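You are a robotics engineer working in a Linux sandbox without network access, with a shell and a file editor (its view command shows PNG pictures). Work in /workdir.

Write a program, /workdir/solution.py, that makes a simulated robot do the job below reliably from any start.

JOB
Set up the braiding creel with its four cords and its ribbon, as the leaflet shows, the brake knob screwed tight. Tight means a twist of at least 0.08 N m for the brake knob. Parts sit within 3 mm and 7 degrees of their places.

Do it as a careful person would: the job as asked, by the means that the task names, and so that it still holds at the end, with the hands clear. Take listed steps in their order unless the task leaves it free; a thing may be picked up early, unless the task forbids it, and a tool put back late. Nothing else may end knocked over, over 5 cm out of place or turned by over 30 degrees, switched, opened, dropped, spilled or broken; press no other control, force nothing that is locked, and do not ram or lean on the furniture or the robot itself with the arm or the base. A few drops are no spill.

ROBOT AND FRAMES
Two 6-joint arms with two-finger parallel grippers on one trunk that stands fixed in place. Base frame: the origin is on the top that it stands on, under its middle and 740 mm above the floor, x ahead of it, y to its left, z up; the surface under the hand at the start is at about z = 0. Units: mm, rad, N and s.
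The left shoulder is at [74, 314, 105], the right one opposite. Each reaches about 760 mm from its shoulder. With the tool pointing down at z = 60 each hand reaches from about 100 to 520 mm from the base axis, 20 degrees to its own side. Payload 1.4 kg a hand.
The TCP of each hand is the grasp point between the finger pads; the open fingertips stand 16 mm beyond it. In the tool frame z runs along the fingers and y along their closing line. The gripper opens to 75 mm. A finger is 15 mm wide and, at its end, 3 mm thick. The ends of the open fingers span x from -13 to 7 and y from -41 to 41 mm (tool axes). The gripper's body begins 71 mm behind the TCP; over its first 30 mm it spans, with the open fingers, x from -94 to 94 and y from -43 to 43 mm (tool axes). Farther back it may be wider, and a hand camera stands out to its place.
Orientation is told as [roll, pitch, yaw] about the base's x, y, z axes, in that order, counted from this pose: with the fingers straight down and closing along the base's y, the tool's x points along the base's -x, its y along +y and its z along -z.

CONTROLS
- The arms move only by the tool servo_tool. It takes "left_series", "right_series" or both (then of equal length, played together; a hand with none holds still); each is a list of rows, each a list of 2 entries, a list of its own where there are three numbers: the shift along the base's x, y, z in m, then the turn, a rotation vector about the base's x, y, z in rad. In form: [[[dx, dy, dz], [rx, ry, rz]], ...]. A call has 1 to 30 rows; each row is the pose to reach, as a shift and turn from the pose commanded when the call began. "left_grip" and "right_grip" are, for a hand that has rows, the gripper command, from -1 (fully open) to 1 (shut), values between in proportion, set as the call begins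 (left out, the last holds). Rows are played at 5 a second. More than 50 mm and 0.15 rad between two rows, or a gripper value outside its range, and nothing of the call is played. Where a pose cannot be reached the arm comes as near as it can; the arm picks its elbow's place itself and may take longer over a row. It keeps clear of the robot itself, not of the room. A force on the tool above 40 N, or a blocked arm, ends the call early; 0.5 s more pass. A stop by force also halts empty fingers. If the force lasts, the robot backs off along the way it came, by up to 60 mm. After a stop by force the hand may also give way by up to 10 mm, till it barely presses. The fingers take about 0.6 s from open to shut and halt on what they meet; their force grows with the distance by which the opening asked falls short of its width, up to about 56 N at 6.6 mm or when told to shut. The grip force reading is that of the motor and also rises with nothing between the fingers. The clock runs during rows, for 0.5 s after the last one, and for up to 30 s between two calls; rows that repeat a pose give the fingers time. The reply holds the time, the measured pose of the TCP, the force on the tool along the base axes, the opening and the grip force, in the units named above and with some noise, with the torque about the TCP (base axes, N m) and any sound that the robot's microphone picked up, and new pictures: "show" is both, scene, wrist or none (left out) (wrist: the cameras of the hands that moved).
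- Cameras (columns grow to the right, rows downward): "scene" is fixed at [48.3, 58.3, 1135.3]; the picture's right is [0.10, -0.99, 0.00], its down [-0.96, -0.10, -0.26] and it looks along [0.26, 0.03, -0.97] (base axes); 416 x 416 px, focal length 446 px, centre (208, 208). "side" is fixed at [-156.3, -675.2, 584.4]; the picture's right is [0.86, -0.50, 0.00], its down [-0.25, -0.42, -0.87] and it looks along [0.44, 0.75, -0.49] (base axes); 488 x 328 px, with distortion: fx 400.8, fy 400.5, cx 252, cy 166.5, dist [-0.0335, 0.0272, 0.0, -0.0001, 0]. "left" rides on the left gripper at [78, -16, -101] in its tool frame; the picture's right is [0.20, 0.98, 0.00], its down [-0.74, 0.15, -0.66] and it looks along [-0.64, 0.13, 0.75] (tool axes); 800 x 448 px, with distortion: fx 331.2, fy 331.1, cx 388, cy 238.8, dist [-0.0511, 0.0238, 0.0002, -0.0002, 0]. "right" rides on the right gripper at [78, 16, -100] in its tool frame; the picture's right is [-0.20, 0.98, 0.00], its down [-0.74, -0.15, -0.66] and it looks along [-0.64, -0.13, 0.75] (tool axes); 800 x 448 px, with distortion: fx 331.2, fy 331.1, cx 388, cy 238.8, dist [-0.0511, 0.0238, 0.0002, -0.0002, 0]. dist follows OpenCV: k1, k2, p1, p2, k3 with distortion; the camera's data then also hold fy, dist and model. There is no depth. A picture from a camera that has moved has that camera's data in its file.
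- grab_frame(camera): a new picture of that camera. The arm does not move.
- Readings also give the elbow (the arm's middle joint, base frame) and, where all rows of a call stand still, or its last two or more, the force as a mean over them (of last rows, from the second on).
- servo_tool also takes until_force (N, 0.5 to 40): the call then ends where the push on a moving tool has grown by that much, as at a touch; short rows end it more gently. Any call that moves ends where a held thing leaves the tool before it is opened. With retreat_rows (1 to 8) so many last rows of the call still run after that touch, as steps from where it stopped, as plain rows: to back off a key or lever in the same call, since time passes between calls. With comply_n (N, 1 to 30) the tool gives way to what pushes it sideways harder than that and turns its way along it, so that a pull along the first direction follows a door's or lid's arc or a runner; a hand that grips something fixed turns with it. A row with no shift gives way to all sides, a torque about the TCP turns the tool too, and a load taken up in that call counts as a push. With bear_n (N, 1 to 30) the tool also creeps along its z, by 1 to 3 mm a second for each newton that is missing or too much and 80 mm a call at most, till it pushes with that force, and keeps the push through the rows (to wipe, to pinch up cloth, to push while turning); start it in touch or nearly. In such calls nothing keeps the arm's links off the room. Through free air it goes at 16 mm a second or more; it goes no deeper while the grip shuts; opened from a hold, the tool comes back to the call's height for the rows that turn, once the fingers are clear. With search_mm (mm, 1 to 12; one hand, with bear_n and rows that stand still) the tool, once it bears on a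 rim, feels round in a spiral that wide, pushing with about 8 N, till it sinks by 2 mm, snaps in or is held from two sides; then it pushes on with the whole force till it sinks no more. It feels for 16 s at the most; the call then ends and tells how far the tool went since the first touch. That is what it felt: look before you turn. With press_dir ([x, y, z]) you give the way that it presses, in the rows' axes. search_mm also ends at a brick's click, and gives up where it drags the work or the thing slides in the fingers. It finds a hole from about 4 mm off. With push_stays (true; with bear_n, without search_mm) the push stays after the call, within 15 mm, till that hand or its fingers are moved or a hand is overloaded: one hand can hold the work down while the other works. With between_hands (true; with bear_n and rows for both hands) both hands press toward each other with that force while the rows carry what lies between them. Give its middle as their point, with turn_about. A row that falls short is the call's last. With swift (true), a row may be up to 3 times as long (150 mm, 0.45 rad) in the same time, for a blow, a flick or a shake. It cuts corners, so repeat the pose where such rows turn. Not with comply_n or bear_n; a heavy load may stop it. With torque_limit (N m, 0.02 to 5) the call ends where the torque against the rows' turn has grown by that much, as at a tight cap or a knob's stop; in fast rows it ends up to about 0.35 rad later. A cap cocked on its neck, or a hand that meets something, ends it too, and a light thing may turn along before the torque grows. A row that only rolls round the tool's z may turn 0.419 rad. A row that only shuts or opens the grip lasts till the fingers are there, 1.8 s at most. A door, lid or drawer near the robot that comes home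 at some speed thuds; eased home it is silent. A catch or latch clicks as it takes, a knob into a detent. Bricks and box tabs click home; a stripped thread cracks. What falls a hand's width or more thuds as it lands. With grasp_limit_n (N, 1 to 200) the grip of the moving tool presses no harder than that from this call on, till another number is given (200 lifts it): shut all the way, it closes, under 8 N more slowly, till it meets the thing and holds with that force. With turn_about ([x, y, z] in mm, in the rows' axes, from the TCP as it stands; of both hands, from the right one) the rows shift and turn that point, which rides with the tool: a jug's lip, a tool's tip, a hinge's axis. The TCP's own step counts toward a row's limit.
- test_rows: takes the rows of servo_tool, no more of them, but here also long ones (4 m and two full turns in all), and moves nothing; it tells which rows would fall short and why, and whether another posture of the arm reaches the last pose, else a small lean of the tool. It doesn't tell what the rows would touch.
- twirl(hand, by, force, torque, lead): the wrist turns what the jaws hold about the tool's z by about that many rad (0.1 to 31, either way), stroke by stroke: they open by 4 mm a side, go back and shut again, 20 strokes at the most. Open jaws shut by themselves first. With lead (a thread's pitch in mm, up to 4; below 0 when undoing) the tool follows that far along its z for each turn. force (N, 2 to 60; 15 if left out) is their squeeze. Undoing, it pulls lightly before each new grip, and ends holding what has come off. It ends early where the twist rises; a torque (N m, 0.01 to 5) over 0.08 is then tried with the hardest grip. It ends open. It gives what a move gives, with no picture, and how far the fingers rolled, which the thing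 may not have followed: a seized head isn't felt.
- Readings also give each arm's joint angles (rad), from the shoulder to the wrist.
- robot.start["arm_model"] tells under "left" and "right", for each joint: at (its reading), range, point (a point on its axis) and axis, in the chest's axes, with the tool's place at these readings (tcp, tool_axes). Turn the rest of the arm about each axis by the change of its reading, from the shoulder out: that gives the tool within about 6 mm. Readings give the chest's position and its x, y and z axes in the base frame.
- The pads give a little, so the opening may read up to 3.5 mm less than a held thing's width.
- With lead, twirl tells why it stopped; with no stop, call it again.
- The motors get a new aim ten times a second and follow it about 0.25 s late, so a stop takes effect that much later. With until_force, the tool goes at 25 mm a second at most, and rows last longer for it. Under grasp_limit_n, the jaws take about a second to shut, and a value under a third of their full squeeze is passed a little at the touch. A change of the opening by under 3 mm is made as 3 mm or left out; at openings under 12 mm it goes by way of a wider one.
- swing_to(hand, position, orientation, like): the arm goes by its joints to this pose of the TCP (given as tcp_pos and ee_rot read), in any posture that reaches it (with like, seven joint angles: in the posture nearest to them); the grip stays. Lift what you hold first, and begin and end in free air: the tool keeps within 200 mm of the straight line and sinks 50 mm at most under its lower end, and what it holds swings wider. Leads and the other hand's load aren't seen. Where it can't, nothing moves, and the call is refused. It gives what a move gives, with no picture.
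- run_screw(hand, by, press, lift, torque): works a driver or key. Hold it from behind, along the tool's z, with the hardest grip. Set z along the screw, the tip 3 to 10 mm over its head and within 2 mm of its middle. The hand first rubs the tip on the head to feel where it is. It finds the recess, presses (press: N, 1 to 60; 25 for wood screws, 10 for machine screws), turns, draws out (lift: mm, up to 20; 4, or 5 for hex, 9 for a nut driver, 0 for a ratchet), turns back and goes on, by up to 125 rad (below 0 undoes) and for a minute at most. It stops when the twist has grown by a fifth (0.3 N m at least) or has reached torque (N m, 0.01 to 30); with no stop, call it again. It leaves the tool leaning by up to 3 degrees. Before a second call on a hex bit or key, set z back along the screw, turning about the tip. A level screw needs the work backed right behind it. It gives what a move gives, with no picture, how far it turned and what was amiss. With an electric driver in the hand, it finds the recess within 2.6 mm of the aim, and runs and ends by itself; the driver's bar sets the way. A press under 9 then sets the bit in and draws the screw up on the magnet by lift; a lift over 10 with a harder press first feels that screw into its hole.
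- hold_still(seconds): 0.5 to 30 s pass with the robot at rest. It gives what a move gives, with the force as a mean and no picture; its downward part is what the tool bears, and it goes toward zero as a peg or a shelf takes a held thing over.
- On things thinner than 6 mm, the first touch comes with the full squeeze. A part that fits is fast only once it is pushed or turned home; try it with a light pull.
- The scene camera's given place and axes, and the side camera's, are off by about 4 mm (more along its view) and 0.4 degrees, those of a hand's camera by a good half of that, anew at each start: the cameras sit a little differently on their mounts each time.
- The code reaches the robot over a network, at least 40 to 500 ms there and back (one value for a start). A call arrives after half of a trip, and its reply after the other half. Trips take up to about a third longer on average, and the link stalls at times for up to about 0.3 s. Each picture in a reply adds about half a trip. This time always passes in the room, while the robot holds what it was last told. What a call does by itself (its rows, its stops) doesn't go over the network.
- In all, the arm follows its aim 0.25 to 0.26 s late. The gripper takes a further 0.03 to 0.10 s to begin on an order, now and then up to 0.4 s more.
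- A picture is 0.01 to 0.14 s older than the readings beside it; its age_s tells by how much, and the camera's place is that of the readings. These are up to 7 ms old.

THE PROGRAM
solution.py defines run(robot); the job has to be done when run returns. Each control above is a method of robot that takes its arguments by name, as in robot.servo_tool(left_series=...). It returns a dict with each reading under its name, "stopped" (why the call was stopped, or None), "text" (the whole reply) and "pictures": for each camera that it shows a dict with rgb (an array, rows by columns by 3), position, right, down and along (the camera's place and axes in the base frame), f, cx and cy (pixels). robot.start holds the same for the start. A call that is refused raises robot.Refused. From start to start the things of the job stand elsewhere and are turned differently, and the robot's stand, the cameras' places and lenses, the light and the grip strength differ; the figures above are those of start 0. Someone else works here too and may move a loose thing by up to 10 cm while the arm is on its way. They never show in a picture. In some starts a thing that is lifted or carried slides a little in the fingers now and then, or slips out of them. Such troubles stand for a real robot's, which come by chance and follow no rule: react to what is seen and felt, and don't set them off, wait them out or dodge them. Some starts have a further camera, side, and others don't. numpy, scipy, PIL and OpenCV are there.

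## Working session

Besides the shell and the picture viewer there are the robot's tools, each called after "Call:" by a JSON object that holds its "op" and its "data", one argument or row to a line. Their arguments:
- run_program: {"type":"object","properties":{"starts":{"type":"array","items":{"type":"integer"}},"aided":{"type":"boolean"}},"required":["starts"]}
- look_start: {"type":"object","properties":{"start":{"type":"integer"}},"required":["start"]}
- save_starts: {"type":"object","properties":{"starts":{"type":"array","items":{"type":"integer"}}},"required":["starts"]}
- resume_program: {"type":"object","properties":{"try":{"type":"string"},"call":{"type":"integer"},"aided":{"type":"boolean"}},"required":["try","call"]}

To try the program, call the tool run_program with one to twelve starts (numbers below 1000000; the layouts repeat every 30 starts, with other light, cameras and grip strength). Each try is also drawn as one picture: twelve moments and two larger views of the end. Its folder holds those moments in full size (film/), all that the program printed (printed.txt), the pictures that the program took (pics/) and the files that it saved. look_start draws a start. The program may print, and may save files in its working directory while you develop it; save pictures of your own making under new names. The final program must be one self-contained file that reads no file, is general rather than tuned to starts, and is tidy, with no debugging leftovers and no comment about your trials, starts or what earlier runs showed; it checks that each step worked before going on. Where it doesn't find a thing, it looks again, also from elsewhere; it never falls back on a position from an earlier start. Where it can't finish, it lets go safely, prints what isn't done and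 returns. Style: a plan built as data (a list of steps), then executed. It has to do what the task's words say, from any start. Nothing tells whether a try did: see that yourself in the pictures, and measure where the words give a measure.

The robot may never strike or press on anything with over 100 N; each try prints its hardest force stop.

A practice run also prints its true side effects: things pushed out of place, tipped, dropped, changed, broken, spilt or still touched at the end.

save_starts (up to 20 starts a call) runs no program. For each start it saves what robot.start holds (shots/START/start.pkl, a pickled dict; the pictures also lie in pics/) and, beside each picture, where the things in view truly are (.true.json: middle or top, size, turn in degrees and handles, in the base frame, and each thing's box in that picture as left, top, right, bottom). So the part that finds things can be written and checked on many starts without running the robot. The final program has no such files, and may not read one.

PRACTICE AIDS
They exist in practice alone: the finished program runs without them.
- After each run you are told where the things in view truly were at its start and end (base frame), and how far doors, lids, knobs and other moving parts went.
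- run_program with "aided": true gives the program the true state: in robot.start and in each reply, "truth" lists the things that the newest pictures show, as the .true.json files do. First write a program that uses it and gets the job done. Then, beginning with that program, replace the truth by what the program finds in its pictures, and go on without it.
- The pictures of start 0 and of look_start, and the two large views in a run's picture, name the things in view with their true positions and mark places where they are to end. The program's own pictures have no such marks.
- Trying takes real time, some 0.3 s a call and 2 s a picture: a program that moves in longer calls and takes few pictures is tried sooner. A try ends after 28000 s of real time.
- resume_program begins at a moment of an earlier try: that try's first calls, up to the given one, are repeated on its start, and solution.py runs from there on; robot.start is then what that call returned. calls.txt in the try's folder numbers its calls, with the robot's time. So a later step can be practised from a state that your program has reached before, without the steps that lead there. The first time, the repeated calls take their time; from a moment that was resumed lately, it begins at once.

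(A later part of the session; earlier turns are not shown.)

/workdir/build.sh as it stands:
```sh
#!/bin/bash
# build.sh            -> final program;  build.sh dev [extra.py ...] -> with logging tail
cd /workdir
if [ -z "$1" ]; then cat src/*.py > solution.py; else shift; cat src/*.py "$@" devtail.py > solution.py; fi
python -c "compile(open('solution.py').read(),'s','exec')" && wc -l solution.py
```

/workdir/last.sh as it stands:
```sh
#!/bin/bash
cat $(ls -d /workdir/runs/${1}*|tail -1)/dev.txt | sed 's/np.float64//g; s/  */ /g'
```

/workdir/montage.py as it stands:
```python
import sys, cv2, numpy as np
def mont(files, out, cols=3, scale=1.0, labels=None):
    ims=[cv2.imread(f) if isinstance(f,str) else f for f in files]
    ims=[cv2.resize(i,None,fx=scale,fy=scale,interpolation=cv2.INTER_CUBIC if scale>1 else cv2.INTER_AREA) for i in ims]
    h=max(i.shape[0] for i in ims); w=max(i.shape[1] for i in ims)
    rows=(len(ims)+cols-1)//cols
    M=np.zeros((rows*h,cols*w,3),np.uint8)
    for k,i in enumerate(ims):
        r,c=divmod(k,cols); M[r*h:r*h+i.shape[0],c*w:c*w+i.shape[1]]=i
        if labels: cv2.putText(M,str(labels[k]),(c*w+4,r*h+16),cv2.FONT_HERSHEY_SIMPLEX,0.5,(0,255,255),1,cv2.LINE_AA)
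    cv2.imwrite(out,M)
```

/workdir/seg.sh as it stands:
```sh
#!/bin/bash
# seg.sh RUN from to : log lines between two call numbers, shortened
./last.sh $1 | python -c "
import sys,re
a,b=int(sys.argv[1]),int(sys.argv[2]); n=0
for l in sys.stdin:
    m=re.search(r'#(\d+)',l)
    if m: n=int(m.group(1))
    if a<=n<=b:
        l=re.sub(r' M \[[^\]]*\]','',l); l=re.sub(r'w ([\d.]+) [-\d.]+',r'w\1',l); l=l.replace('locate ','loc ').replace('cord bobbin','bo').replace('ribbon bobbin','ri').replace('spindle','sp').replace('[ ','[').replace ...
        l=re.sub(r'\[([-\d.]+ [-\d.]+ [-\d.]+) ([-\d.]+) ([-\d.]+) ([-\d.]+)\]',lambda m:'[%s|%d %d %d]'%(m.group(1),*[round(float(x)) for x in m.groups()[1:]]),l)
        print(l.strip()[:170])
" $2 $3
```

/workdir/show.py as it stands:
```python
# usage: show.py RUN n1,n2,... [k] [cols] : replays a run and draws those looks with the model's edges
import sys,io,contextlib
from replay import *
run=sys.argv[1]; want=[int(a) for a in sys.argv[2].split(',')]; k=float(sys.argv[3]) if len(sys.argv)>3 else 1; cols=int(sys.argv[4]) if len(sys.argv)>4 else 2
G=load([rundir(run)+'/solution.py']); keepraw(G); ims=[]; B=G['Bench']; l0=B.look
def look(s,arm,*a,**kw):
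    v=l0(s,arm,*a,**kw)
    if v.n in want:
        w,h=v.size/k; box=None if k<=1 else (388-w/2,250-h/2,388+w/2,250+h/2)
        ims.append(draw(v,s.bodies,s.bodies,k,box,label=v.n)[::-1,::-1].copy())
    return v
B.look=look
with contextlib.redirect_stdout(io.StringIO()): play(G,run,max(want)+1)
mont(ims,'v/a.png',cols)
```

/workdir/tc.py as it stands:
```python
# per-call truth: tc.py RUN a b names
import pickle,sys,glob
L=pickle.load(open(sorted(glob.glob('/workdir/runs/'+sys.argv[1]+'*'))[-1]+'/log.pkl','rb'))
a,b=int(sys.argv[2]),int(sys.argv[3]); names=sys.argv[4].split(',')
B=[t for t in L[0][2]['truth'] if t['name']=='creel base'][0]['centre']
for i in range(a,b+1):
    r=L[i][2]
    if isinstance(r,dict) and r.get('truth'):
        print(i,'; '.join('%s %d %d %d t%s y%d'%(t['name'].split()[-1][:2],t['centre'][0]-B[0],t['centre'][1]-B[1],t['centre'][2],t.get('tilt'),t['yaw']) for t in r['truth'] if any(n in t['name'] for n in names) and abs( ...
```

```bash
cd /workdir; ./seg.sh "034*start84" 332 353 | cut -c1-200; python tc.py "034*start84" 346 353 "creel spindle" | cut -c1-260
```

```text
look l #332 [-0.1 0.2 0.4|-1 -1 0] 227/279
loc sp 0.80 [-1. 1.4 -0.|0 0 -7] [15.4 -191.2 23.9] err [1.2 1.2 -0.2] tilt 97/97
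===== #332 sp L t-60 p10 r96/-74 c9.5 [15 -191 24]>[55 -205 9] 69s
look l #335 [1.1 1.7 0.9|0 -3 -1] 346/428
loc sp 0.88 [-0.8 0.1 -0.4|0 1 -2] [14.7 -191.1 23.5] err [0.4 1.4 -0.6] tilt 97/97
loc sp 0.88 [-0.7 0.1 -0.4|0 1 -2] [14.7 -191.1 23.5] err [0.4 1.4 -0.6] tilt 97/97
#336 miss [1.8 0.6 1.|2 -4 2] F [0.3 -0.2 -0.4] w25.8
#337 miss [1.9 -1.6 2.7|0 -5 2] F [-0.1 0.1 0.2] w25.8
look l #338 [0.2 0.7 0.|0 -1 -1] 261/325
loc sp 0.86 [-0.4 0.2 -0.5|0 1 -4] [15.1 -190.9 23.4] err [0.7 1.6 -0.7] tilt 97/97
loc sp 0.86 [-0.4 0.3 -0.5|0 1 -4] [15.1 -190.9 23.4] err [0.8 1.6 -0.7] tilt 97/97
#339 miss [1.4 -0.7 3.5|0 -3 4] F [0.5 -2.4 -0.4] w25.8
#340 miss [0.7 -1.1 2.2|-1 -1 0] F [-0.1 -1.8 0.2] w25.8
#341 miss [1.2 -0.3 1.1|-4 -3 2] F [0.3 -1.4 -0.2] w25.8
#342 miss [0. -0.4 -0.4|-4 -3 -1] F [0.0 -0.2 3.0] w25.8
#343 grip F [-0.1 0.4 3.2] w8.7
look l #344 [0.4 -0.2 0.3|0 0 -1] 267/315 held 6/40 [15.6 -191.3 23.7]err [1.3 -0.8 -0.4] tilt 97/97
loc sp 0.74 [-1.8 0.2 1.|4 -4 -10] [13.8 -191.1 24.6] err [-0.7 -0.1 0.3] tilt 97/97
loc sp 0.72 [-1.6 0. 1.|5 -4 -15] [14. -191.3 24.6] err [-0.6 -0.2 0.3] tilt 97/97
loc sp 0.74 [-2.4 -0.5 3.2|16 -24 -13] [13.2 -191.8 26.8] err [-1.3 -0.6 1.6] tilt 97/99
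regard [13.6 -190.9 24.5] err [-0.9 0. 0.2] tilt 97/97
look l #348 [0.4 0.1 1.3|-4 -3 2] 313/352 held 11/43 [55.9 -205.7 33.1]err [-6.3 -3.6 1.1] tilt 16/0
loc sp 0.36 [-0.4 1. -0.1|19 9 0] [55.4 -204.7 33.] err [-6.3 -3.4 1.] tilt 16/1
loc sp 0.65 [-1.6 2.4 1.3|52 -29 1] [54.2 -203.3 34.4] err [-9.1 -3.4 2.3] tilt 16/3
loc sp 0.66 [1.4 4. 2.4|74 -74 1] [57.3 -201.7 35.5] err [-7.9 -2.7 3.3] tilt 16/6
regard [54.2 -203.3 34.3] err [-9.2 -3.4 2.2] tilt 16/3
#349 miss [-0.4 -1.7 3.9|4 -15 -6] F [-0.4 -2.4 0.1] w8.7 [55.5 -206.5 11.]
#350 grip F [0.1 -2.7 -0.5] w25.8 [55.6 -206.9 8.1]
look l #352 [0.2 0. -0.2|0 1 1] 304/337
loc sp 0.16 [-4.1 3.5 0.|0 0 0] [50.9 -201.5 9.] err [28.9 22.5 32.] tilt 97/0
===== TROUBLE #352 the sp did not stay where it was put
#353 grip F [0.0 0.8 -1.0] w25.8
346 sp -66 41 59 t0 y-76; sp 66 40 59 t0 y80; sp 112 -12 59 t0 y102
347 sp -66 41 59 t0 y-76; sp 66 40 59 t0 y80; sp 112 -12 59 t0 y102
348 sp -66 41 59 t0 y-76; sp 66 40 59 t0 y80; sp 112 -12 59 t0 y102
349 sp -66 41 59 t0 y-76; sp 66 40 59 t0 y80; sp 112 -12 59 t0 y102
350 sp -66 41 59 t0 y-76; sp 66 40 59 t0 y80; sp 112 -12 59 t0 y102
351 sp -66 41 59 t0 y-76; sp 66 40 59 t0 y80; sp 112 -12 59 t0 y102
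352 sp -66 41 59 t0 y-76; sp 66 40 59 t0 y80; sp 112 -12 59 t0 y102
353 sp -66 41 59 t0 y-76; sp 66 40 59 t0 y80; sp 112 -12 59 t0 y102
```

```bash
cd /workdir; ./build.sh dev xc.py
```

```text
1915 solution.py
```

Call:
{"op": "run_program", "data": {
  "starts": [123,124,127,134,135,140],
  "aided": true
}}

```text
start 123: the program ran to its end; ended at 1475 s after 585 calls; force stops 0; side effects: none; picture: runs/035_start123/film.png
truly, at the start (base frame, mm): creel base middle [375.0, 104.0, 61.0], turned 2.0 degrees; creel spindle middle [593.0, 439.0, 10.0], turned 58.0 degrees; cord bobbin middle [458.0, 442.0, 34.0], turned 62.0 degrees; creel spindle middle [378.0, 235.0, 51.0], turned 100.0 degrees; cord bobbin middle [269.0, 429.0, 34.0], turned -82.0 degrees; creel spindle middle [543.0, 359.0, 42.0], turned 31.0 degrees; cord bobbin middle [241.0, 280.0, 34.0], turned 116.0 degrees; creel spindle middle [455.0, -14.0, 51.0], turned 14.0 degrees; cord bobbin middle [316.0, 276.0, 34.0], turned 39.0 degrees; ribbon bobbin middle [445.0, -324.0, 18.0], turned 3.0 degrees; brake disc middle [338.0, -326.0, 15.0], turned -30.0 degrees; guide comb middle [457.0, -228.0, 36.0], turned -88.0 degrees; brake knob middle [426.0, -260.0, 20.0], turned -88.0 degrees; blue work board middle [377.0, 44.0, 13.0], turned -88.0 degrees; napkin middle [325.0, 613.0, 19.0], its own corners [[330.0, 726.0, 1.0], [367.0, 634.0, 1.0], [284.0, 519.0, 1.0], [240.0, 672.0, 1.0]], 33% lying open; leaflet middle [677.0, 45.0, 133.0], turned -90.0 degrees
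truly, at the end (base frame, mm): creel base middle [375.0, 105.0, 61.0], turned 2.0 degrees; creel spindle middle [263.0, 89.0, 59.0], turned 168.0 degrees; cord bobbin middle [486.0, 97.0, 68.0], turned -6.0 degrees; creel spindle middle [439.0, 147.0, 59.0], turned 90.0 degrees; cord bobbin middle [439.0, 147.0, 68.0], turned -124.0 degrees; creel spindle middle [487.0, 97.0, 59.0], turned 5.0 degrees; cord bobbin middle [263.0, 90.0, 68.0], turned 112.0 degrees; creel spindle middle [308.0, 142.0, 59.0], turned 42.0 degrees; cord bobbin middle [308.0, 142.0, 68.0], turned 22.0 degrees; ribbon bobbin middle [375.0, 120.0, 82.0], turned -6.0 degrees; brake disc middle [375.0, 120.0, 97.0], turned 53.0 degrees; guide comb middle [377.0, 52.0, 60.0], turned -178.0 degrees; brake knob middle [374.0, 120.0, 113.0], turned -98.0 degrees; napkin middle [325.0, 613.0, 19.0], its own corners [[330.0, 726.0, 1.0], [367.0, 634.0, 1.0], [284.0, 519.0, 1.0], [240.0, 672.0, 1.0]], 33% lying open
Looking again: the left arm was stopped: stopped in row 5 (left hand): the held thing left the tool; the commanded pose is now the measured one
The creel is set up.

start 124: the program ran to its end; ended at 3790 s after 1017 calls; force stops 0; side effects: none; picture: runs/035_start124/film.png
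truly, at the start (base frame, mm): creel base middle [390.0, 110.0, 61.0], turned 0.0 degrees; creel spindle middle [516.0, 337.0, 52.0], turned 79.0 degrees; cord bobbin middle [573.0, 356.0, 25.0], turned -70.0 degrees; creel spindle middle [419.0, 192.0, 32.0], turned -39.0 degrees; cord bobbin middle [302.0, 359.0, 34.0], turned 90.0 degrees; cord bobbin middle [278.0, 219.0, 34.0], turned -176.0 degrees; creel spindle middle [500.0, 250.0, 52.0], turned -90.0 degrees; cord bobbin middle [356.0, 270.0, 34.0], turned -172.0 degrees; ribbon bobbin middle [465.0, -334.0, 18.0], turned 97.0 degrees; brake disc middle [331.0, -328.0, 15.0], turned 76.0 degrees; guide comb middle [460.0, -225.0, 36.0], turned -90.0 degrees; brake knob middle [301.0, -185.0, 20.0], turned -61.0 degrees; blue work board middle [390.0, 50.0, 13.0], turned -90.0 degrees; napkin middle [325.0, 613.0, 19.0], its own corners [[330.0, 726.0, 1.0], [367.0, 634.0, 1.0], [285.0, 519.0, 1.0], [240.0, 672.0, 1.0]], 33% lying open; leaflet middle [671.0, 71.0, 133.0], turned -92.0 degrees; purple work board middle [550.0, 115.0, -182.0], turned -90.0 degrees
truly, at the end (base frame, mm): creel base middle [390.0, 110.0, 61.0], turned 0.0 degrees; creel spindle middle [516.0, 337.0, 52.0], turned 79.0 degrees; cord bobbin middle [573.0, 356.0, 25.0], turned -70.0 degrees; cord bobbin middle [302.0, 359.0, 34.0], turned 90.0 degrees; creel spindle middle [558.0, 427.0, 42.0], turned -170.0 degrees; cord bobbin middle [278.0, 219.0, 34.0], turned -176.0 degrees; creel spindle middle [500.0, 250.0, 52.0], turned -90.0 degrees; cord bobbin middle [356.0, 270.0, 34.0], turned -172.0 degrees; ribbon bobbin middle [465.0, -334.0, 18.0], turned 97.0 degrees; brake disc middle [331.0, -328.0, 15.0], turned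 76.0 degrees; guide comb middle [460.0, -225.0, 36.0], turned -90.0 degrees; brake knob middle [301.0, -185.0, 20.0], turned -61.0 degrees; napkin middle [325.0, 613.0, 19.0], its own corners [[330.0, 726.0, 1.0], [367.0, 634.0, 1.0], [285.0, 519.0, 1.0], [240.0, 672.0, 1.0]], 33% lying open
Looking again: the ribbon bobbin is not where it was
Looking again: no ribbon bobbin is to be seen
Looking again: the ribbon bobbin is not where it was
Looking again: no ribbon bobbin is to be seen
Looking again: the ribbon bobbin is not where it was
Not done: the ribbon bobbin on the post; the brake disc on the post; the brake knob screwed tight; the four spindles in their holes; the four cord bobbins on the spindles; the comb in its slot

start 127: the program ran to its end; ended at 993 s after 371 calls; force stops 0; side effects: none; picture: runs/035_start127/film.png
truly, at the start (base frame, mm): creel base middle [340.0, 160.0, 61.0], turned 0.0 degrees; creel spindle middle [446.0, 493.0, 51.0], turned 20.0 degrees; cord bobbin middle [524.0, 362.0, 25.0], turned -162.0 degrees; creel spindle middle [395.0, 265.0, 51.0], turned -173.0 degrees; cord bobbin middle [222.0, 370.0, 34.0], turned -15.0 degrees; creel spindle middle [391.0, 440.0, 19.0], turned -178.0 degrees; cord bobbin middle [262.0, 449.0, 34.0], turned 34.0 degrees; creel spindle middle [377.0, 49.0, 51.0], turned 151.0 degrees; cord bobbin middle [304.0, 325.0, 34.0], turned 151.0 degrees; ribbon bobbin middle [267.0, -317.0, 18.0], turned 0.0 degrees; brake disc middle [423.0, -272.0, 15.0], turned 161.0 degrees; guide comb middle [410.0, -175.0, 36.0], turned -90.0 degrees; brake knob middle [274.0, -229.0, 20.0], turned -73.0 degrees; blue work board middle [340.0, 100.0, 13.0], turned -90.0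 degrees; leaflet middle [615.0, 100.0, 133.0], turned -90.0 degrees; napkin middle [275.0, 663.0, 19.0], its own corners [[280.0, 776.0, 1.0], [317.0, 684.0, 1.0], [235.0, 569.0, 1.0], [190.0, 722.0, 1.0]], 33% lying open
truly, at the end (base frame, mm): creel base middle [340.0, 160.0, 61.0], turned 0.0 degrees; creel spindle middle [446.0, 493.0, 51.0], turned 20.0 degrees; cord bobbin middle [524.0, 362.0, 25.0], turned -162.0 degrees; creel spindle middle [216.0, 276.0, 51.0], turned 127.0 degrees; cord bobbin middle [222.0, 370.0, 34.0], turned -15.0 degrees; creel spindle middle [391.0, 440.0, 19.0], turned -178.0 degrees; cord bobbin middle [262.0, 449.0, 34.0], turned 34.0 degrees; creel spindle middle [334.0, 396.0, 51.0], turned -151.0 degrees; cord bobbin middle [304.0, 325.0, 34.0], turned 151.0 degrees; ribbon bobbin middle [340.0, 174.0, 82.0], turned 121.0 degrees; brake disc middle [339.0, 176.0, 97.0], turned -138.0 degrees; guide comb middle [410.0, -175.0, 36.0], turned -90.0 degrees; brake knob middle [345.0, -5.0, 20.0], turned 88.0 degrees; napkin middle [275.0, 663.0, 19.0], its own corners [[280.0, 776.0, 1.0], [317.0, 684.0, 1.0], [235.0, 569.0, 1.0], [190.0, 722.0, 1.0]], 33% lying open
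Looking again: the right arm was stopped: stopped in row 7 (right hand): the held thing left the tool; the commanded pose is now the measured one
Looking again: the left arm was stopped: stopped in row 10 (left hand): the held thing left the tool; the commanded pose is now the measured one
Looking again: no way to bring a brake knob to its place
Looking again: no way to bring a brake knob to its place
Looking again: no way to bring a brake knob to its place
Not done: the brake knob screwed tight; the four spindles in their holes; the four cord bobbins on the spindles; the comb in its slot

start 134: the program ran to its end; ended at 1176 s after 522 calls; force stops 0; side effects: none; picture: runs/035_start134/film.png
truly, at the start (base frame, mm): creel base middle [290.0, 160.0, 61.0], turned 0.0 degrees; creel spindle middle [459.0, 463.0, 42.0], turned -23.0 degrees; cord bobbin middle [343.0, 463.0, 34.0], turned 163.0 degrees; creel spindle middle [249.0, 267.0, 19.0], turned -77.0 degrees; cord bobbin middle [153.0, 388.0, 34.0], turned -126.0 degrees; creel spindle middle [469.0, 413.0, 42.0], turned 90.0 degrees; cord bobbin middle [229.0, 399.0, 34.0], turned 92.0 degrees; creel spindle middle [352.0, 43.0, 51.0], turned -43.0 degrees; cord bobbin middle [245.0, 300.0, 34.0], turned -90.0 degrees; ribbon bobbin middle [195.0, -240.0, 18.0], turned -169.0 degrees; brake disc middle [338.0, -283.0, 15.0], turned 109.0 degrees; guide comb middle [360.0, -175.0, 36.0], turned -90.0 degrees; brake knob middle [317.0, -210.0, 20.0], turned 159.0 degrees; napkin middle [225.0, 663.0, 19.0], its own corners [[230.0, 776.0, 1.0], [267.0, 684.0, 1.0], [185.0, 569.0, 1.0], [140.0, 722.0, 1.0]], 33% lying open; leaflet middle [577.0, 59.0, 133.0], turned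 -90.0 degrees; blue work board middle [290.0, 100.0, 13.0], turned -90.0 degrees
truly, at the end (base frame, mm): creel base middle [290.0, 160.0, 61.0], turned 0.0 degrees; creel spindle middle [224.0, 200.0, 59.0], turned -75.0 degrees; cord bobbin middle [355.0, 200.0, 68.0], turned 117.0 degrees; creel spindle middle [178.0, 149.0, 59.0], turned 35.0 degrees; cord bobbin middle [177.0, 149.0, 68.0], turned -155.0 degrees; creel spindle middle [356.0, 200.0, 59.0], turned 59.0 degrees; cord bobbin middle [224.0, 199.0, 68.0], turned 33.0 degrees; creel spindle middle [401.0, 148.0, 59.0], turned -41.0 degrees; cord bobbin middle [400.0, 148.0, 68.0], turned -79.0 degrees; ribbon bobbin middle [290.0, 176.0, 82.0], turned -70.0 degrees; brake disc middle [290.0, 176.0, 97.0], turned -125.0 degrees; guide comb middle [290.0, 108.0, 60.0], turned -180.0 degrees; brake knob middle [290.0, 175.0, 113.0], turned -136.0 degrees; napkin middle [225.0, 663.0, 19.0], its own corners [[230.0, 776.0, 1.0], [267.0, 684.0, 1.0], [185.0, 569.0, 1.0], [140.0, 722.0, 1.0]], 33% lying open; blue work board middle [290.0, 100.0, 13.0], turned -90.0 degrees
Looking again: a part has left its place
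The creel is set up.

start 135: the program ran to its end; ended at 1409 s after 589 calls; force stops 0; side effects: none; picture: runs/035_start135/film.png
truly, at the start (base frame, mm): creel base middle [390.0, 110.0, 61.0], turned 0.0 degrees; creel spindle middle [451.0, 468.0, 51.0], turned 24.0 degrees; cord bobbin middle [478.0, 407.0, 34.0], turned -109.0 degrees; creel spindle middle [472.0, 191.0, 32.0], turned 176.0 degrees; cord bobbin middle [339.0, 383.0, 34.0], turned 47.0 degrees; creel spindle middle [527.0, 344.0, 51.0], turned -9.0 degrees; cord bobbin middle [246.0, 322.0, 34.0], turned -45.0 degrees; creel spindle middle [512.0, 215.0, 51.0], turned 64.0 degrees; cord bobbin middle [346.0, 235.0, 34.0], turned 119.0 degrees; ribbon bobbin middle [293.0, -189.0, 18.0], turned 129.0 degrees; brake disc middle [321.0, -336.0, 15.0], turned 91.0 degrees; guide comb middle [460.0, -225.0, 36.0], turned -90.0 degrees; brake knob middle [524.0, -208.0, 20.0], turned 73.0 degrees; blue work board middle [390.0, 50.0, 13.0], turned -90.0 degrees; napkin middle [325.0, 613.0, 19.0], its own corners [[330.0, 726.0, 1.0], [367.0, 634.0, 1.0], [285.0, 519.0, 1.0], [240.0, 672.0, 1.0]], 33% lying open; purple work board middle [550.0, 115.0, -182.0], turned -90.0 degrees
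truly, at the end (base frame, mm): creel base middle [390.0, 110.0, 61.0], turned 0.0 degrees; creel spindle middle [451.0, 468.0, 51.0], turned 24.0 degrees; cord bobbin middle [478.0, 407.0, 34.0], turned -110.0 degrees; creel spindle middle [472.0, 191.0, 32.0], turned 176.0 degrees; cord bobbin middle [339.0, 383.0, 34.0], turned 47.0 degrees; creel spindle middle [527.0, 344.0, 51.0], turned -9.0 degrees; cord bobbin middle [246.0, 322.0, 34.0], turned -45.0 degrees; creel spindle middle [512.0, 215.0, 51.0], turned 64.0 degrees; cord bobbin middle [346.0, 235.0, 34.0], turned 119.0 degrees; ribbon bobbin middle [391.0, 125.0, 82.0], turned 138.0 degrees; brake disc middle [391.0, 125.0, 97.0], turned 170.0 degrees; guide comb middle [460.0, -225.0, 36.0], turned -90.0 degrees; brake knob middle [263.0, 226.0, 20.0], turned 145.0 degrees; napkin middle [325.0, 613.0, 19.0], its own corners [[330.0, 726.0, 1.0], [367.0, 634.0, 1.0], [285.0, 519.0, 1.0], [240.0, 672.0, 1.0]], 33% lying open
Looking again: the ribbon bobbin is not where it was
Looking again: the parts do not get to their places
Looking again: the parts do not get to their places
Looking again: the parts do not get to their places
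Looking again: the parts do not get to their places
Not done: the brake knob screwed tight; the four spindles in their holes; the four cord bobbins on the spindles; the comb in its slot

start 140: the program ran to its end; ended at 1132 s after 506 calls; force stops 0; side effects: none; picture: runs/035_start140/film.png
truly, at the start (base frame, mm): creel base middle [340.0, 110.0, 61.0], turned 0.0 degrees; creel spindle middle [437.0, 381.0, 51.0], turned -12.0 degrees; cord bobbin middle [427.0, 436.0, 34.0], turned 167.0 degrees; creel spindle middle [355.0, 11.0, 51.0], turned 138.0 degrees; cord bobbin middle [220.0, 302.0, 34.0], turned 144.0 degrees; creel spindle middle [495.0, 367.0, 51.0], turned 134.0 degrees; cord bobbin middle [211.0, 219.0, 34.0], turned -79.0 degrees; creel spindle middle [530.0, 270.0, 10.0], turned 95.0 degrees; cord bobbin middle [295.0, 250.0, 34.0], turned -90.0 degrees; ribbon bobbin middle [355.0, -341.0, 18.0], turned 12.0 degrees; brake disc middle [294.0, -204.0, 15.0], turned -137.0 degrees; guide comb middle [410.0, -225.0, 36.0], turned -90.0 degrees; brake knob middle [429.0, -363.0, 20.0], turned 177.0 degrees; blue work board middle [340.0, 50.0, 13.0], turned -90.0 degrees; leaflet middle [615.0, 50.0, 133.0], turned -90.0 degrees; napkin middle [275.0, 613.0, 19.0], its own corners [[280.0, 726.0, 1.0], [317.0, 634.0, 1.0], [235.0, 519.0, 1.0], [190.0, 672.0, 1.0]], 33% lying open
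truly, at the end (base frame, mm): creel base middle [340.0, 110.0, 61.0], turned 0.0 degrees; creel spindle middle [406.0, 150.0, 59.0], turned -46.0 degrees; cord bobbin middle [405.0, 150.0, 68.0], turned 127.0 degrees; creel spindle middle [452.0, 98.0, 59.0], turned 162.0 degrees; cord bobbin middle [229.0, 98.0, 68.0], turned 59.0 degrees; creel spindle middle [274.0, 150.0, 59.0], turned 100.0 degrees; cord bobbin middle [273.0, 151.0, 68.0], turned -117.0 degrees; creel spindle middle [228.0, 98.0, 59.0], turned 141.0 degrees; cord bobbin middle [453.0, 98.0, 68.0], turned -106.0 degrees; ribbon bobbin middle [341.0, 125.0, 82.0], turned 116.0 degrees; brake disc middle [340.0, 126.0, 97.0], turned -78.0 degrees; guide comb middle [339.0, 57.0, 60.0], turned -180.0 degrees; brake knob middle [340.0, 125.0, 113.0], turned -102.0 degrees; napkin middle [275.0, 613.0, 19.0], its own corners [[280.0, 726.0, 1.0], [317.0, 634.0, 1.0], [235.0, 519.0, 1.0], [190.0, 672.0, 1.0]], 33% lying open
The creel is set up.
```

```bash
cd /workdir; for s in 124 135; do echo "## $s"; ./last.sh "035*start$s" | grep "^===" | cut -c1-150 | head -24; done; ./last.sh "035*start124" | head -40 | cut -c1-170
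```

```text
## 124
===== survey #197 185s leaflet [184. -35. -0.]
===== #197 ribbon bobbin R t32 p56 r-60/-6 c1.7 [ 74 -441 9]>[ 0 15 73] seat 1s
===== TROUBLE #199 the ribbon bobbin is not where it was
===== survey #366 158s leaflet [184. -35. -0.]
===== TROUBLE #366 no ribbon bobbin is to be seen
===== survey #567 188s leaflet [184. -35. -0.]
===== #567 ribbon bobbin R t32 p56 r45/-6 c1.6 [ 74 -440 9]>[ 0 15 73] seat 0s
===== TROUBLE #569 the ribbon bobbin is not where it was
===== survey #826 222s leaflet [184. -35. -0.]
===== TROUBLE #826 no ribbon bobbin is to be seen
===== survey #1012 183s leaflet [184. -35. -0.]
===== #1012 ribbon bobbin R t32 p56 r39/-6 c2.2 [ 74 -440 9]>[ 0 15 73] seat 0s
===== TROUBLE #1014 the ribbon bobbin is not where it was
## 135
===== survey #39 49s leaflet [191. -89. -0.]
===== #39 ribbon bobbin R t32 p56 r-16/-6 c1.2 [ -96 -298 10]>[ 0 15 73] seat 1s
===== TROUBLE #42 the ribbon bobbin is not where it was
===== survey #78 47s leaflet [191. -89. -0.]
===== #78 ribbon bobbin R t32 p56 r-35/-6 c1.4 [ -22 -341 9]>[ 0 15 73] seat 1s
=== entered #98 ribbon bobbin calls 9 inject [0. 0. 0.]
===== #104 brake disc R t0 p38 r-3/-5 c4.3 [ -68 -445 9]>[ -65 -205 9] 3s
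===== #121 brake disc L t16 p38 r-5/-3 c1.1 [ -66 -206 9]>[ 0 15 91] seat 1s
=== entered #143 brake disc calls 9 inject [0. 0. 0.]
===== #148 brake knob R t8 p32 r0/0 c0.0 [ 134 -317 9]>[ -65 -160 9] 1s
===== #169 brake knob L t8 p32 r6/4 c0.0 [ -65 -160 9]>[-125 115 9] 2s
===== #186 brake knob L t8 p32 r3/6 c0.0 [-126 117 9]>[ -65 -160 9] 3s
===== #202 brake knob L t8 p32 r6/4 c0.0 [ -64 -157 9]>[-125 115 9] 2s
===== #218 brake knob L t8 p32 r3/6 c0.0 [-126 116 9]>[ -65 -160 9] 3s
===== TROUBLE #233 the parts do not get to their places
===== survey #270 39s leaflet [192. -89. -0.]
===== #270 brake knob L t8 p32 r-1/4 c0.0 [ -64 -157 9]>[-125 115 9] 1s
===== #289 brake knob L t8 p32 r4/6 c0.0 [-127 115 9]>[ -65 -160 9] 3s
===== #304 brake knob L t8 p32 r6/4 c0.0 [ -65 -160 9]>[-125 115 9] 2s
===== #323 brake knob L t8 p32 r3/6 c0.0 [-125 116 9]>[ -65 -160 9] 4s
===== #338 brake knob L t8 p32 r6/4 c0.0 [ -66 -159 9]>[-125 115 9] 1s
===== TROUBLE #354 the parts do not get to their places
===== survey #390 40s leaflet [192. -89. -0.]
===== #390 brake knob L t8 p32 r-2/6 c0.0 [-125 116 9]>[ -65 -160 9] 3s
 look l #8 [-29.9 -1.6 -2.4 12.4 -9.5 -40.2] 485/572 
 look l #10 [-1. 2. -0.8 -6.7 -5.1 -3.8] 307/372 
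 look l #12 [ 3.5 1.3 -1.7 3.9 10.6 4.3] 366/452 
 look l #14 [ 2.9 3.1 2.1 -2.1 -4.1 -1.8] 567/667 
 look l #16 [-0.2 -0.3 1. 1.2 2.7 -0.1] 378/455 
 look l #18 [-0.9 2.2 1.2 -2.2 -2.1 -0.6] 287/325 
 look r #21 UNPLACED [0. 0. 0. 0. 0. 0.] 36/635 
 look r #23 UNPLACED [0. 0. 0. 0. 0. 0.] 29/553 
 look r #25 UNPLACED [0. 0. 0. 0. 0. 0.] 62/572 
 look r #27 UNPLACED [0. 0. 0. 0. 0. 0.] 44/547 
 look r #29 UNPLACED [0. 0. 0. 0. 0. 0.] 68/600 
 look r #31 UNPLACED [0. 0. 0. 0. 0. 0.] 22/273 
 seated 
 leads comb 7 0.43[ 71 -334 36] t0 0.33[198 331 27] t0 0.27[-163 -190 36] t0
 leads ribbon bobbin 7 0.60[ 74 -441 18] t0 0.59[ 74 -441 18] t0 0.55[ 75 -443 18] t0
 leads brake knob 7 0.55[ -89 -293 20] t0 0.53[ -89 -293 20] t0 0.53[ -89 -293 20] t0
 leads brake disc 7 0.62[ -59 -436 15] t0 0.59[ -59 -436 15] t0 0.59[ -59 -437 15] t0
 leads cord bobbin 7 0.82[-88 248 34] t0 0.81[-88 248 34] t0 0.76[-112 109 34] t0 0.75[-34 160 34] t0 0.75[-34 160 34] t0 0.54[183 246 25] t0
 leads spindle 7 0.70[28 82 33] t62 0.64[111 140 52] t0 0.64[168 317 43] t0 0.63[168 317 43] t0 0.63[168 317 43] t0 0.59[127 227 52] t0
 leads comb 7 0.43[ 71 -334 36] t0 0.27[-163 -190 36] t0 0.26[ 66 -269 36] t0
 look r #35 UNPLACED [0. 0. 0. 0. 0. 0.] 2/324 
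 look r #37 UNPLACED [0. 0. 0. 0. 0. 0.] 14/294 
 look r #39 UNPLACED [0. 0. 0. 0. 0. 0.] 2/253 
 leads comb 3 0.11[ 76 -334 27] t1
 leads brake knob 7 0.55[ -89 -293 20] t0 0.53[ -89 -293 20] t0 0.53[ -89 -293 20] t0
 look l #43 [-2.7 0.3 2.3 -2.3 -6.9 -3.3] 179/191 
 look r #47 UNPLACED [0. 0. 0. 0. 0. 0.] 40/355 
 look r #49 UNPLACED [0. 0. 0. 0. 0. 0.] 48/469 
 leads brake knob 3 0.21[ -89 -293 22] t0
 look l #53 [-0.3 -0.1 0.3 2.4 -0.2 -1.9] 186/199 
 look r #57 UNPLACED [0. 0. 0. 0. 0. 0.] 27/352 
 look r #59 UNPLACED [0. 0. 0. 0. 0. 0.] 43/457 
 leads brake knob 3 0.22[ -89 -293 21] t0
 look l #63 [-0.2 0.1 0.3 0. -0.9 -1.4] 189/203 
 look r #67 UNPLACED [0. 0. 0. 0. 0. 0.] 38/355 
 look r #69 UNPLACED [0. 0. 0. 0. 0. 0.] 43/465 
 leads brake knob 3 0.21[ -89 -294 21] t0
 look r #71 UNPLACED [0. 0. 0. 0. 0. 0.] 25/552 
 look r #73 UNPLACED [0. 0. 0. 0. 0. 0.] 42/351 
 look l #77 [ 0.6 -0.1 0.5 2.7 0.5 0.4] 228/248 
```

View /workdir/runs/035_start124/film.png

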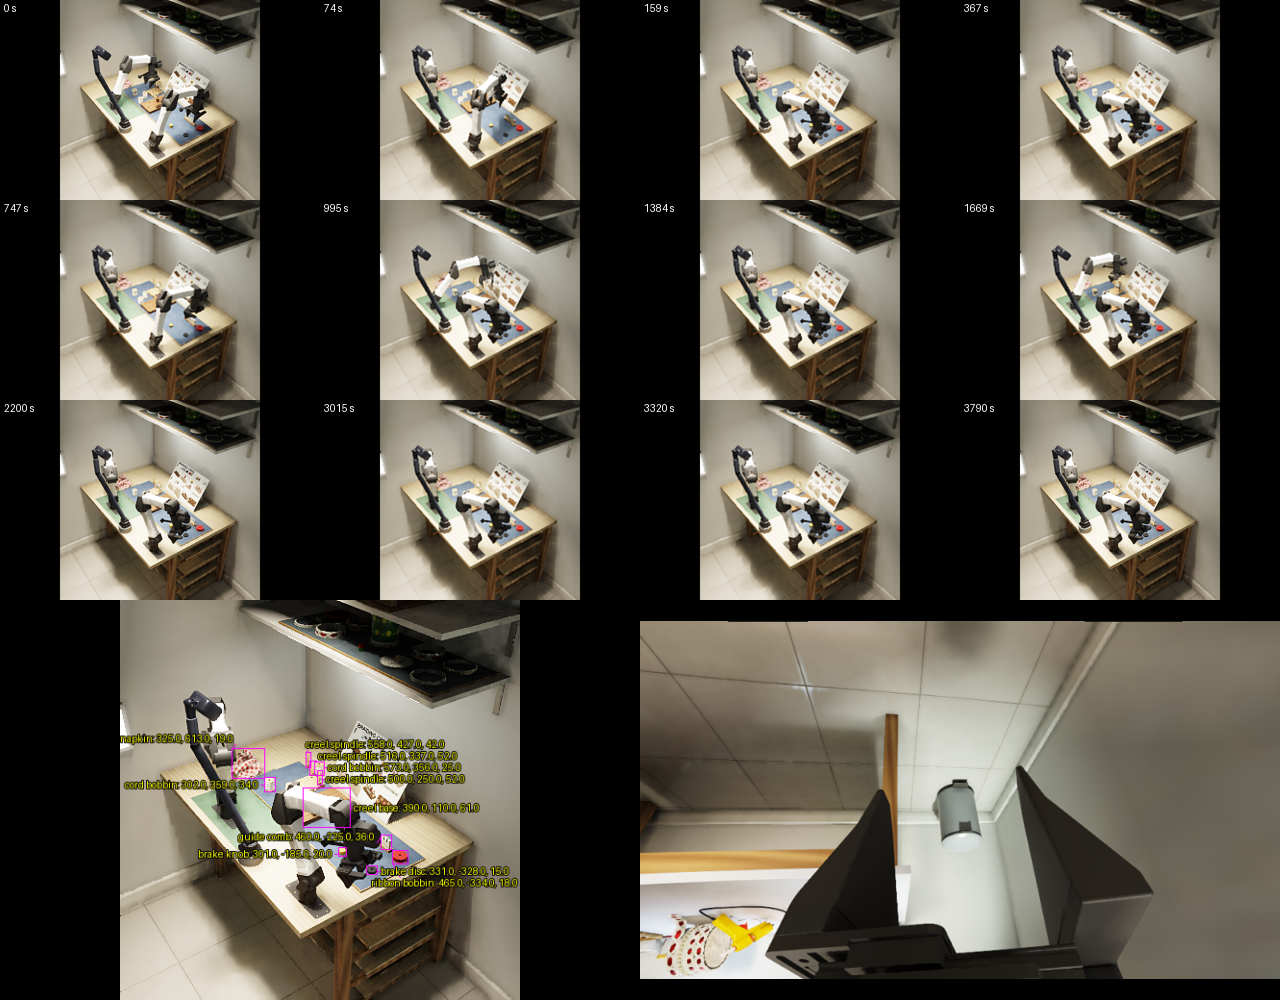

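```bash
cd /workdir; python show.py "035_start124" 21,23,25,27,29,31
```

```text
(no output)
```

View /workdir/v/a.png

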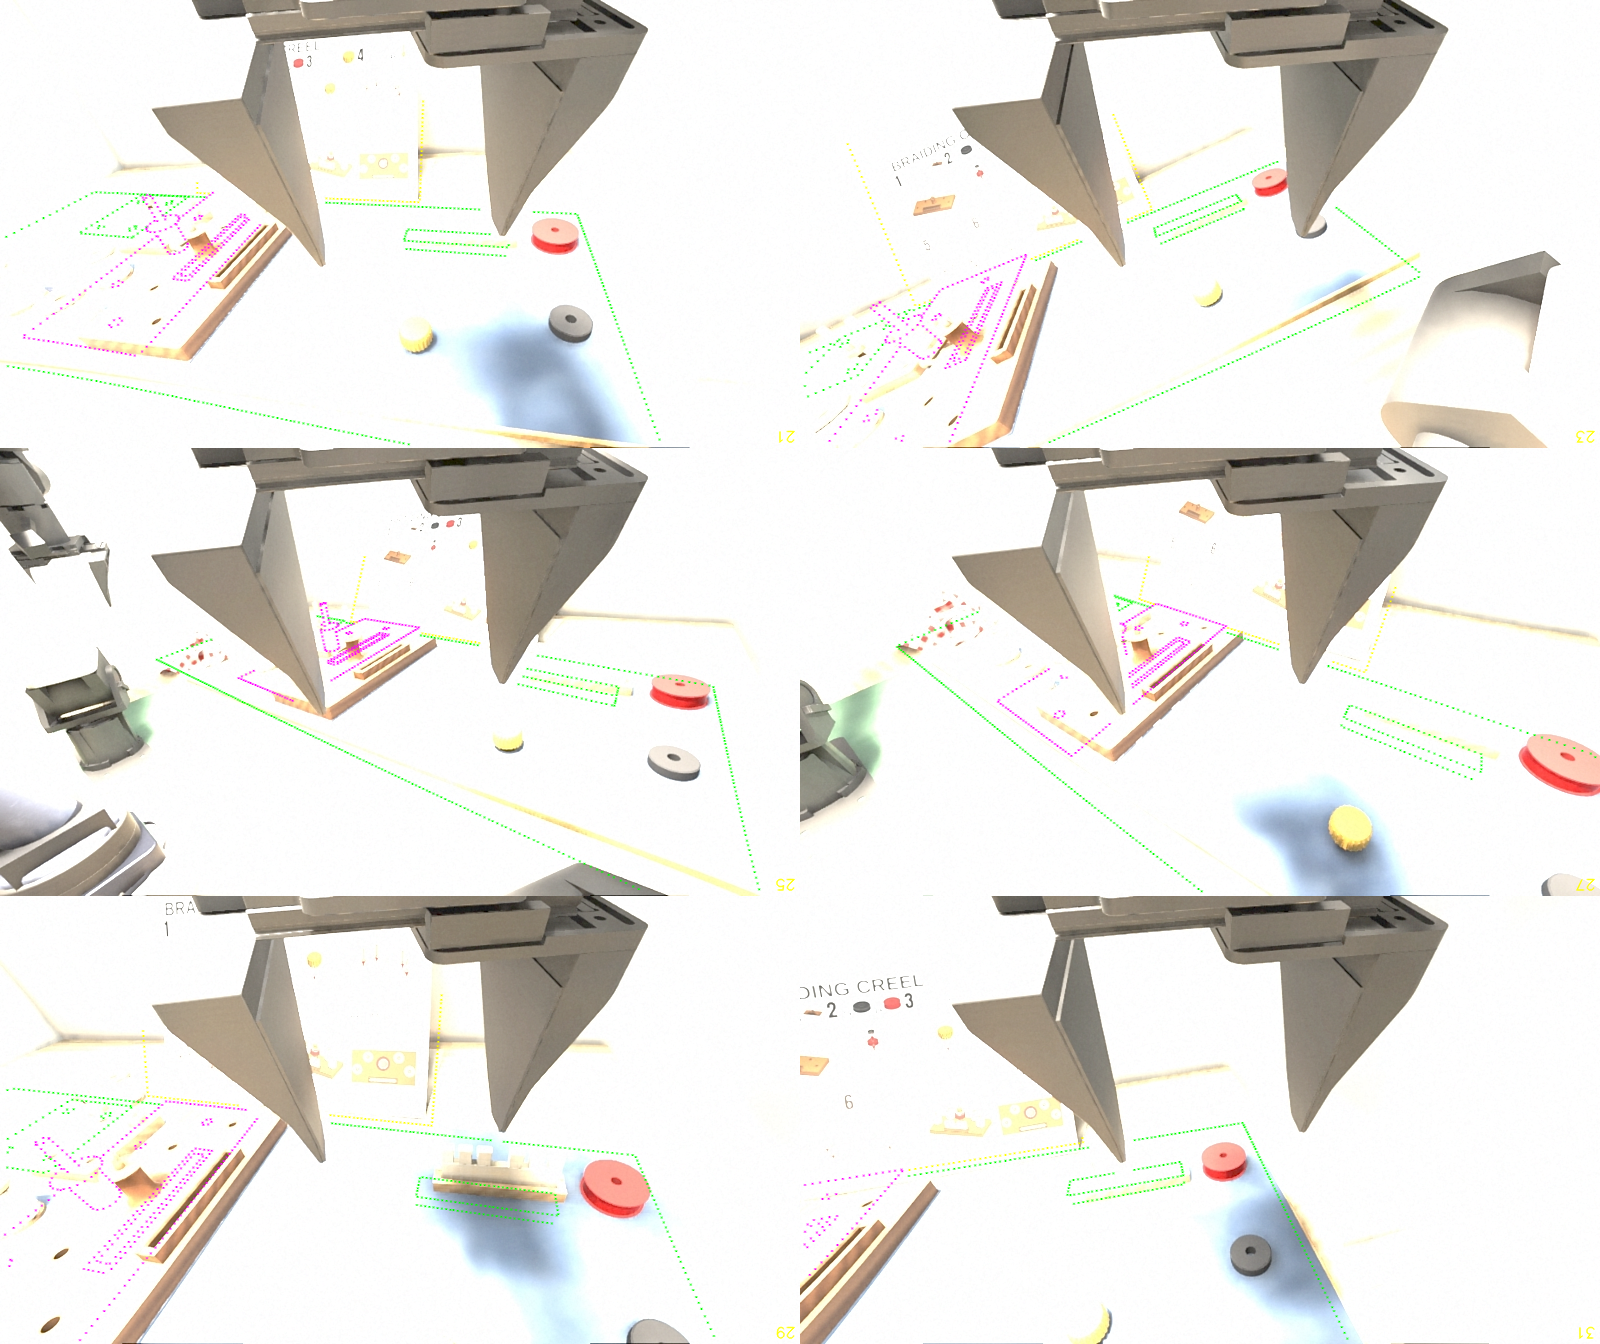

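```bash
cd /workdir; cat > t48.py <<'EOF'
import glob,cv2,numpy as np,os
from montage import mont
for d in sorted(glob.glob('runs/0[23]*')):
    s=d[5:]
    for cam in ('left','right'):
        F=sorted(glob.glob(f'{d}/pics/*_{cam}.png'),key=lambda f:int(os.path.basename(f).split('_')[0]))
        if len(F)<7: continue
        I=[cv2.imread(f) for f in F[:7]]
        s+='  %s first mean %3.0f sat %.2f | later mean %3.0f sat %.2f'%(cam[0],I[0].mean(),(I[0].min(axis=2)>245).mean(),np.mean([i.mean() for i in I[1:]]),np.mean([(i.min(axis=2)>245).mean() for i in I[1:]]))
    print(s)
d='runs/035_start124'
F=sorted(glob.glob(f'{d}/pics/*_right.png'),key=lambda f:int(os.path.basename(f).split('_')[0])); print(len(F),[int(cv2.imread(f).mean()) for f in F[::8]])
mont([cv2.imread(f)[::-1,::-1].copy() for f in (F[0],F[-1],f'{d}/pics/000_left.png',F[len(F)//2])],'v/a.png',2)
EOF
python t48.py | tail -60; cat runs/035_start124/pics/000_right.json
```

```text
021_start0
021_start12
022_start33
022_start34
023_start37
023_start39
023_start43
023_start44
023_start45
023_start47
023_start50
023_start52
023_start54
023_start63
024_start0
025_start31
025_start32
026_start31
027_start31
028_start35  l first mean 162 sat 0.03 | later mean 153 sat 0.05  r first mean 150 sat 0.06 | later mean 145 sat 0.04
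028_start37  l first mean 102 sat 0.00 | later mean 114 sat 0.00  r first mean 126 sat 0.04 | later mean 127 sat 0.02
028_start39  l first mean 125 sat 0.00 | later mean 130 sat 0.01  r first mean 110 sat 0.00 | later mean 104 sat 0.00
028_start43  l first mean 126 sat 0.00 | later mean 126 sat 0.00  r first mean 130 sat 0.00 | later mean 134 sat 0.04
028_start47  l first mean 116 sat 0.00 | later mean 143 sat 0.04  r first mean 110 sat 0.00 | later mean 107 sat 0.00
028_start52  l first mean 119 sat 0.00 | later mean 124 sat 0.00  r first mean 131 sat 0.00 | later mean 123 sat 0.00
029_start0  l first mean 136 sat 0.01 | later mean 139 sat 0.01
029_start32  l first mean 116 sat 0.00 | later mean 123 sat 0.00
030_start67  l first mean 115 sat 0.00 | later mean 130 sat 0.00  r first mean 133 sat 0.00 | later mean 132 sat 0.00
030_start69  l first mean 125 sat 0.01 | later mean 122 sat 0.00  r first mean 113 sat 0.00 | later mean 127 sat 0.03
030_start73  l first mean 125 sat 0.00 | later mean 125 sat 0.00  r first mean 127 sat 0.04 | later mean 121 sat 0.00
030_start80  l first mean 140 sat 0.05 | later mean 142 sat 0.04  r first mean 108 sat 0.00 | later mean 121 sat 0.00
030_start82  l first mean 140 sat 0.00 | later mean 142 sat 0.02  r first mean 112 sat 0.00 | later mean 124 sat 0.01
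030_start93  l first mean 120 sat 0.01 | later mean 121 sat 0.01  r first mean 113 sat 0.00 | later mean 129 sat 0.01
031_start103  l first mean 123 sat 0.00 | later mean 123 sat 0.00  r first mean 110 sat 0.00 | later mean 111 sat 0.00
031_start104  l first mean 125 sat 0.00 | later mean 131 sat 0.00  r first mean 111 sat 0.00 | later mean 120 sat 0.01
031_start110  l first mean 139 sat 0.07 | later mean 149 sat 0.05  r first mean 122 sat 0.00 | later mean 134 sat 0.02
031_start112  l first mean 119 sat 0.00 | later mean 113 sat 0.00  r first mean 124 sat 0.00 | later mean 128 sat 0.01
031_start97  l first mean 103 sat 0.00 | later mean 120 sat 0.00  r first mean 124 sat 0.01 | later mean 119 sat 0.02
031_start99  l first mean 121 sat 0.00 | later mean 125 sat 0.00  r first mean 124 sat 0.00 | later mean 123 sat 0.00
032_start0  l first mean 136 sat 0.01 | later mean 141 sat 0.02  r first mean 133 sat 0.01 | later mean 125 sat 0.00
032_start11  l first mean 132 sat 0.05 | later mean 135 sat 0.01  r first mean 128 sat 0.00 | later mean 122 sat 0.00
032_start12  l first mean 133 sat 0.02 | later mean 140 sat 0.03  r first mean 128 sat 0.01 | later mean 129 sat 0.01
032_start31  l first mean 104 sat 0.00 | later mean 118 sat 0.00  r first mean 111 sat 0.00 | later mean 110 sat 0.00
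033_start0  l first mean 136 sat 0.01 | later mean 141 sat 0.02  r first mean 133 sat 0.01 | later mean 126 sat 0.00
033_start11  l first mean 132 sat 0.05 | later mean 135 sat 0.01  r first mean 128 sat 0.00 | later mean 122 sat 0.00
033_start12  l first mean 133 sat 0.02 | later mean 140 sat 0.03  r first mean 128 sat 0.01 | later mean 128 sat 0.01
033_start31  l first mean 104 sat 0.00 | later mean 118 sat 0.00  r first mean 111 sat 0.00 | later mean 107 sat 0.00
034_start133  l first mean 119 sat 0.00 | later mean 115 sat 0.00  r first mean 107 sat 0.00 | later mean 105 sat 0.00
034_start142  l first mean 132 sat 0.03 | later mean 133 sat 0.02  r first mean 126 sat 0.00 | later mean 133 sat 0.05
034_start65  l first mean 134 sat 0.01 | later mean 129 sat 0.01  r first mean 130 sat 0.05 | later mean 125 sat 0.00
034_start69  l first mean 125 sat 0.01 | later mean 119 sat 0.00  r first mean 113 sat 0.00 | later mean 129 sat 0.04
034_start77  l first mean 114 sat 0.00 | later mean 125 sat 0.00  r first mean 124 sat 0.02 | later mean 123 sat 0.02
034_start84  l first mean 104 sat 0.00 | later mean 121 sat 0.00  r first mean  99 sat 0.00 | later mean 105 sat 0.00
035_start123  l first mean 151 sat 0.07 | later mean 150 sat 0.02  r first mean 130 sat 0.00 | later mean 128 sat 0.00
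035_start124  l first mean 133 sat 0.00 | later mean 138 sat 0.00  r first mean 226 sat 0.72 | later mean 224 sat 0.74
035_start127  l first mean 112 sat 0.00 | later mean 130 sat 0.00  r first mean 111 sat 0.00 | later mean 122 sat 0.00
035_start134  l first mean 121 sat 0.00 | later mean 137 sat 0.02  r first mean 110 sat 0.00 | later mean 121 sat 0.00
035_start135  l first mean 124 sat 0.00 | later mean 132 sat 0.00  r first mean 127 sat 0.00 | later mean 125 sat 0.00
035_start140  l first mean 127 sat 0.00 | later mean 143 sat 0.01  r first mean 140 sat 0.00 | later mean 156 sat 0.04
235 [225, 232, 227, 220, 222, 217, 221, 216, 228, 222, 223, 223, 219, 208, 223, 220, 216, 220, 217, 212, 232, 231, 231, 208, 224, 227, 223, 231, 218, 225]
{"position": [322.2, -279.2, 225.3], "right": [0.2068, 0.9783, 0.0052], "down": [0.7498, -0.1619, 0.6415], "along": [0.6285, -0.1288, -0.767], "f": 331.2, "cx": 388.0, "cy": 238.8, "fy": 331.1, "dist": [-0.0511, 0.0238, 0.0002, -0.0002, 0], "model": "radial", "age_s": 0.035}
```

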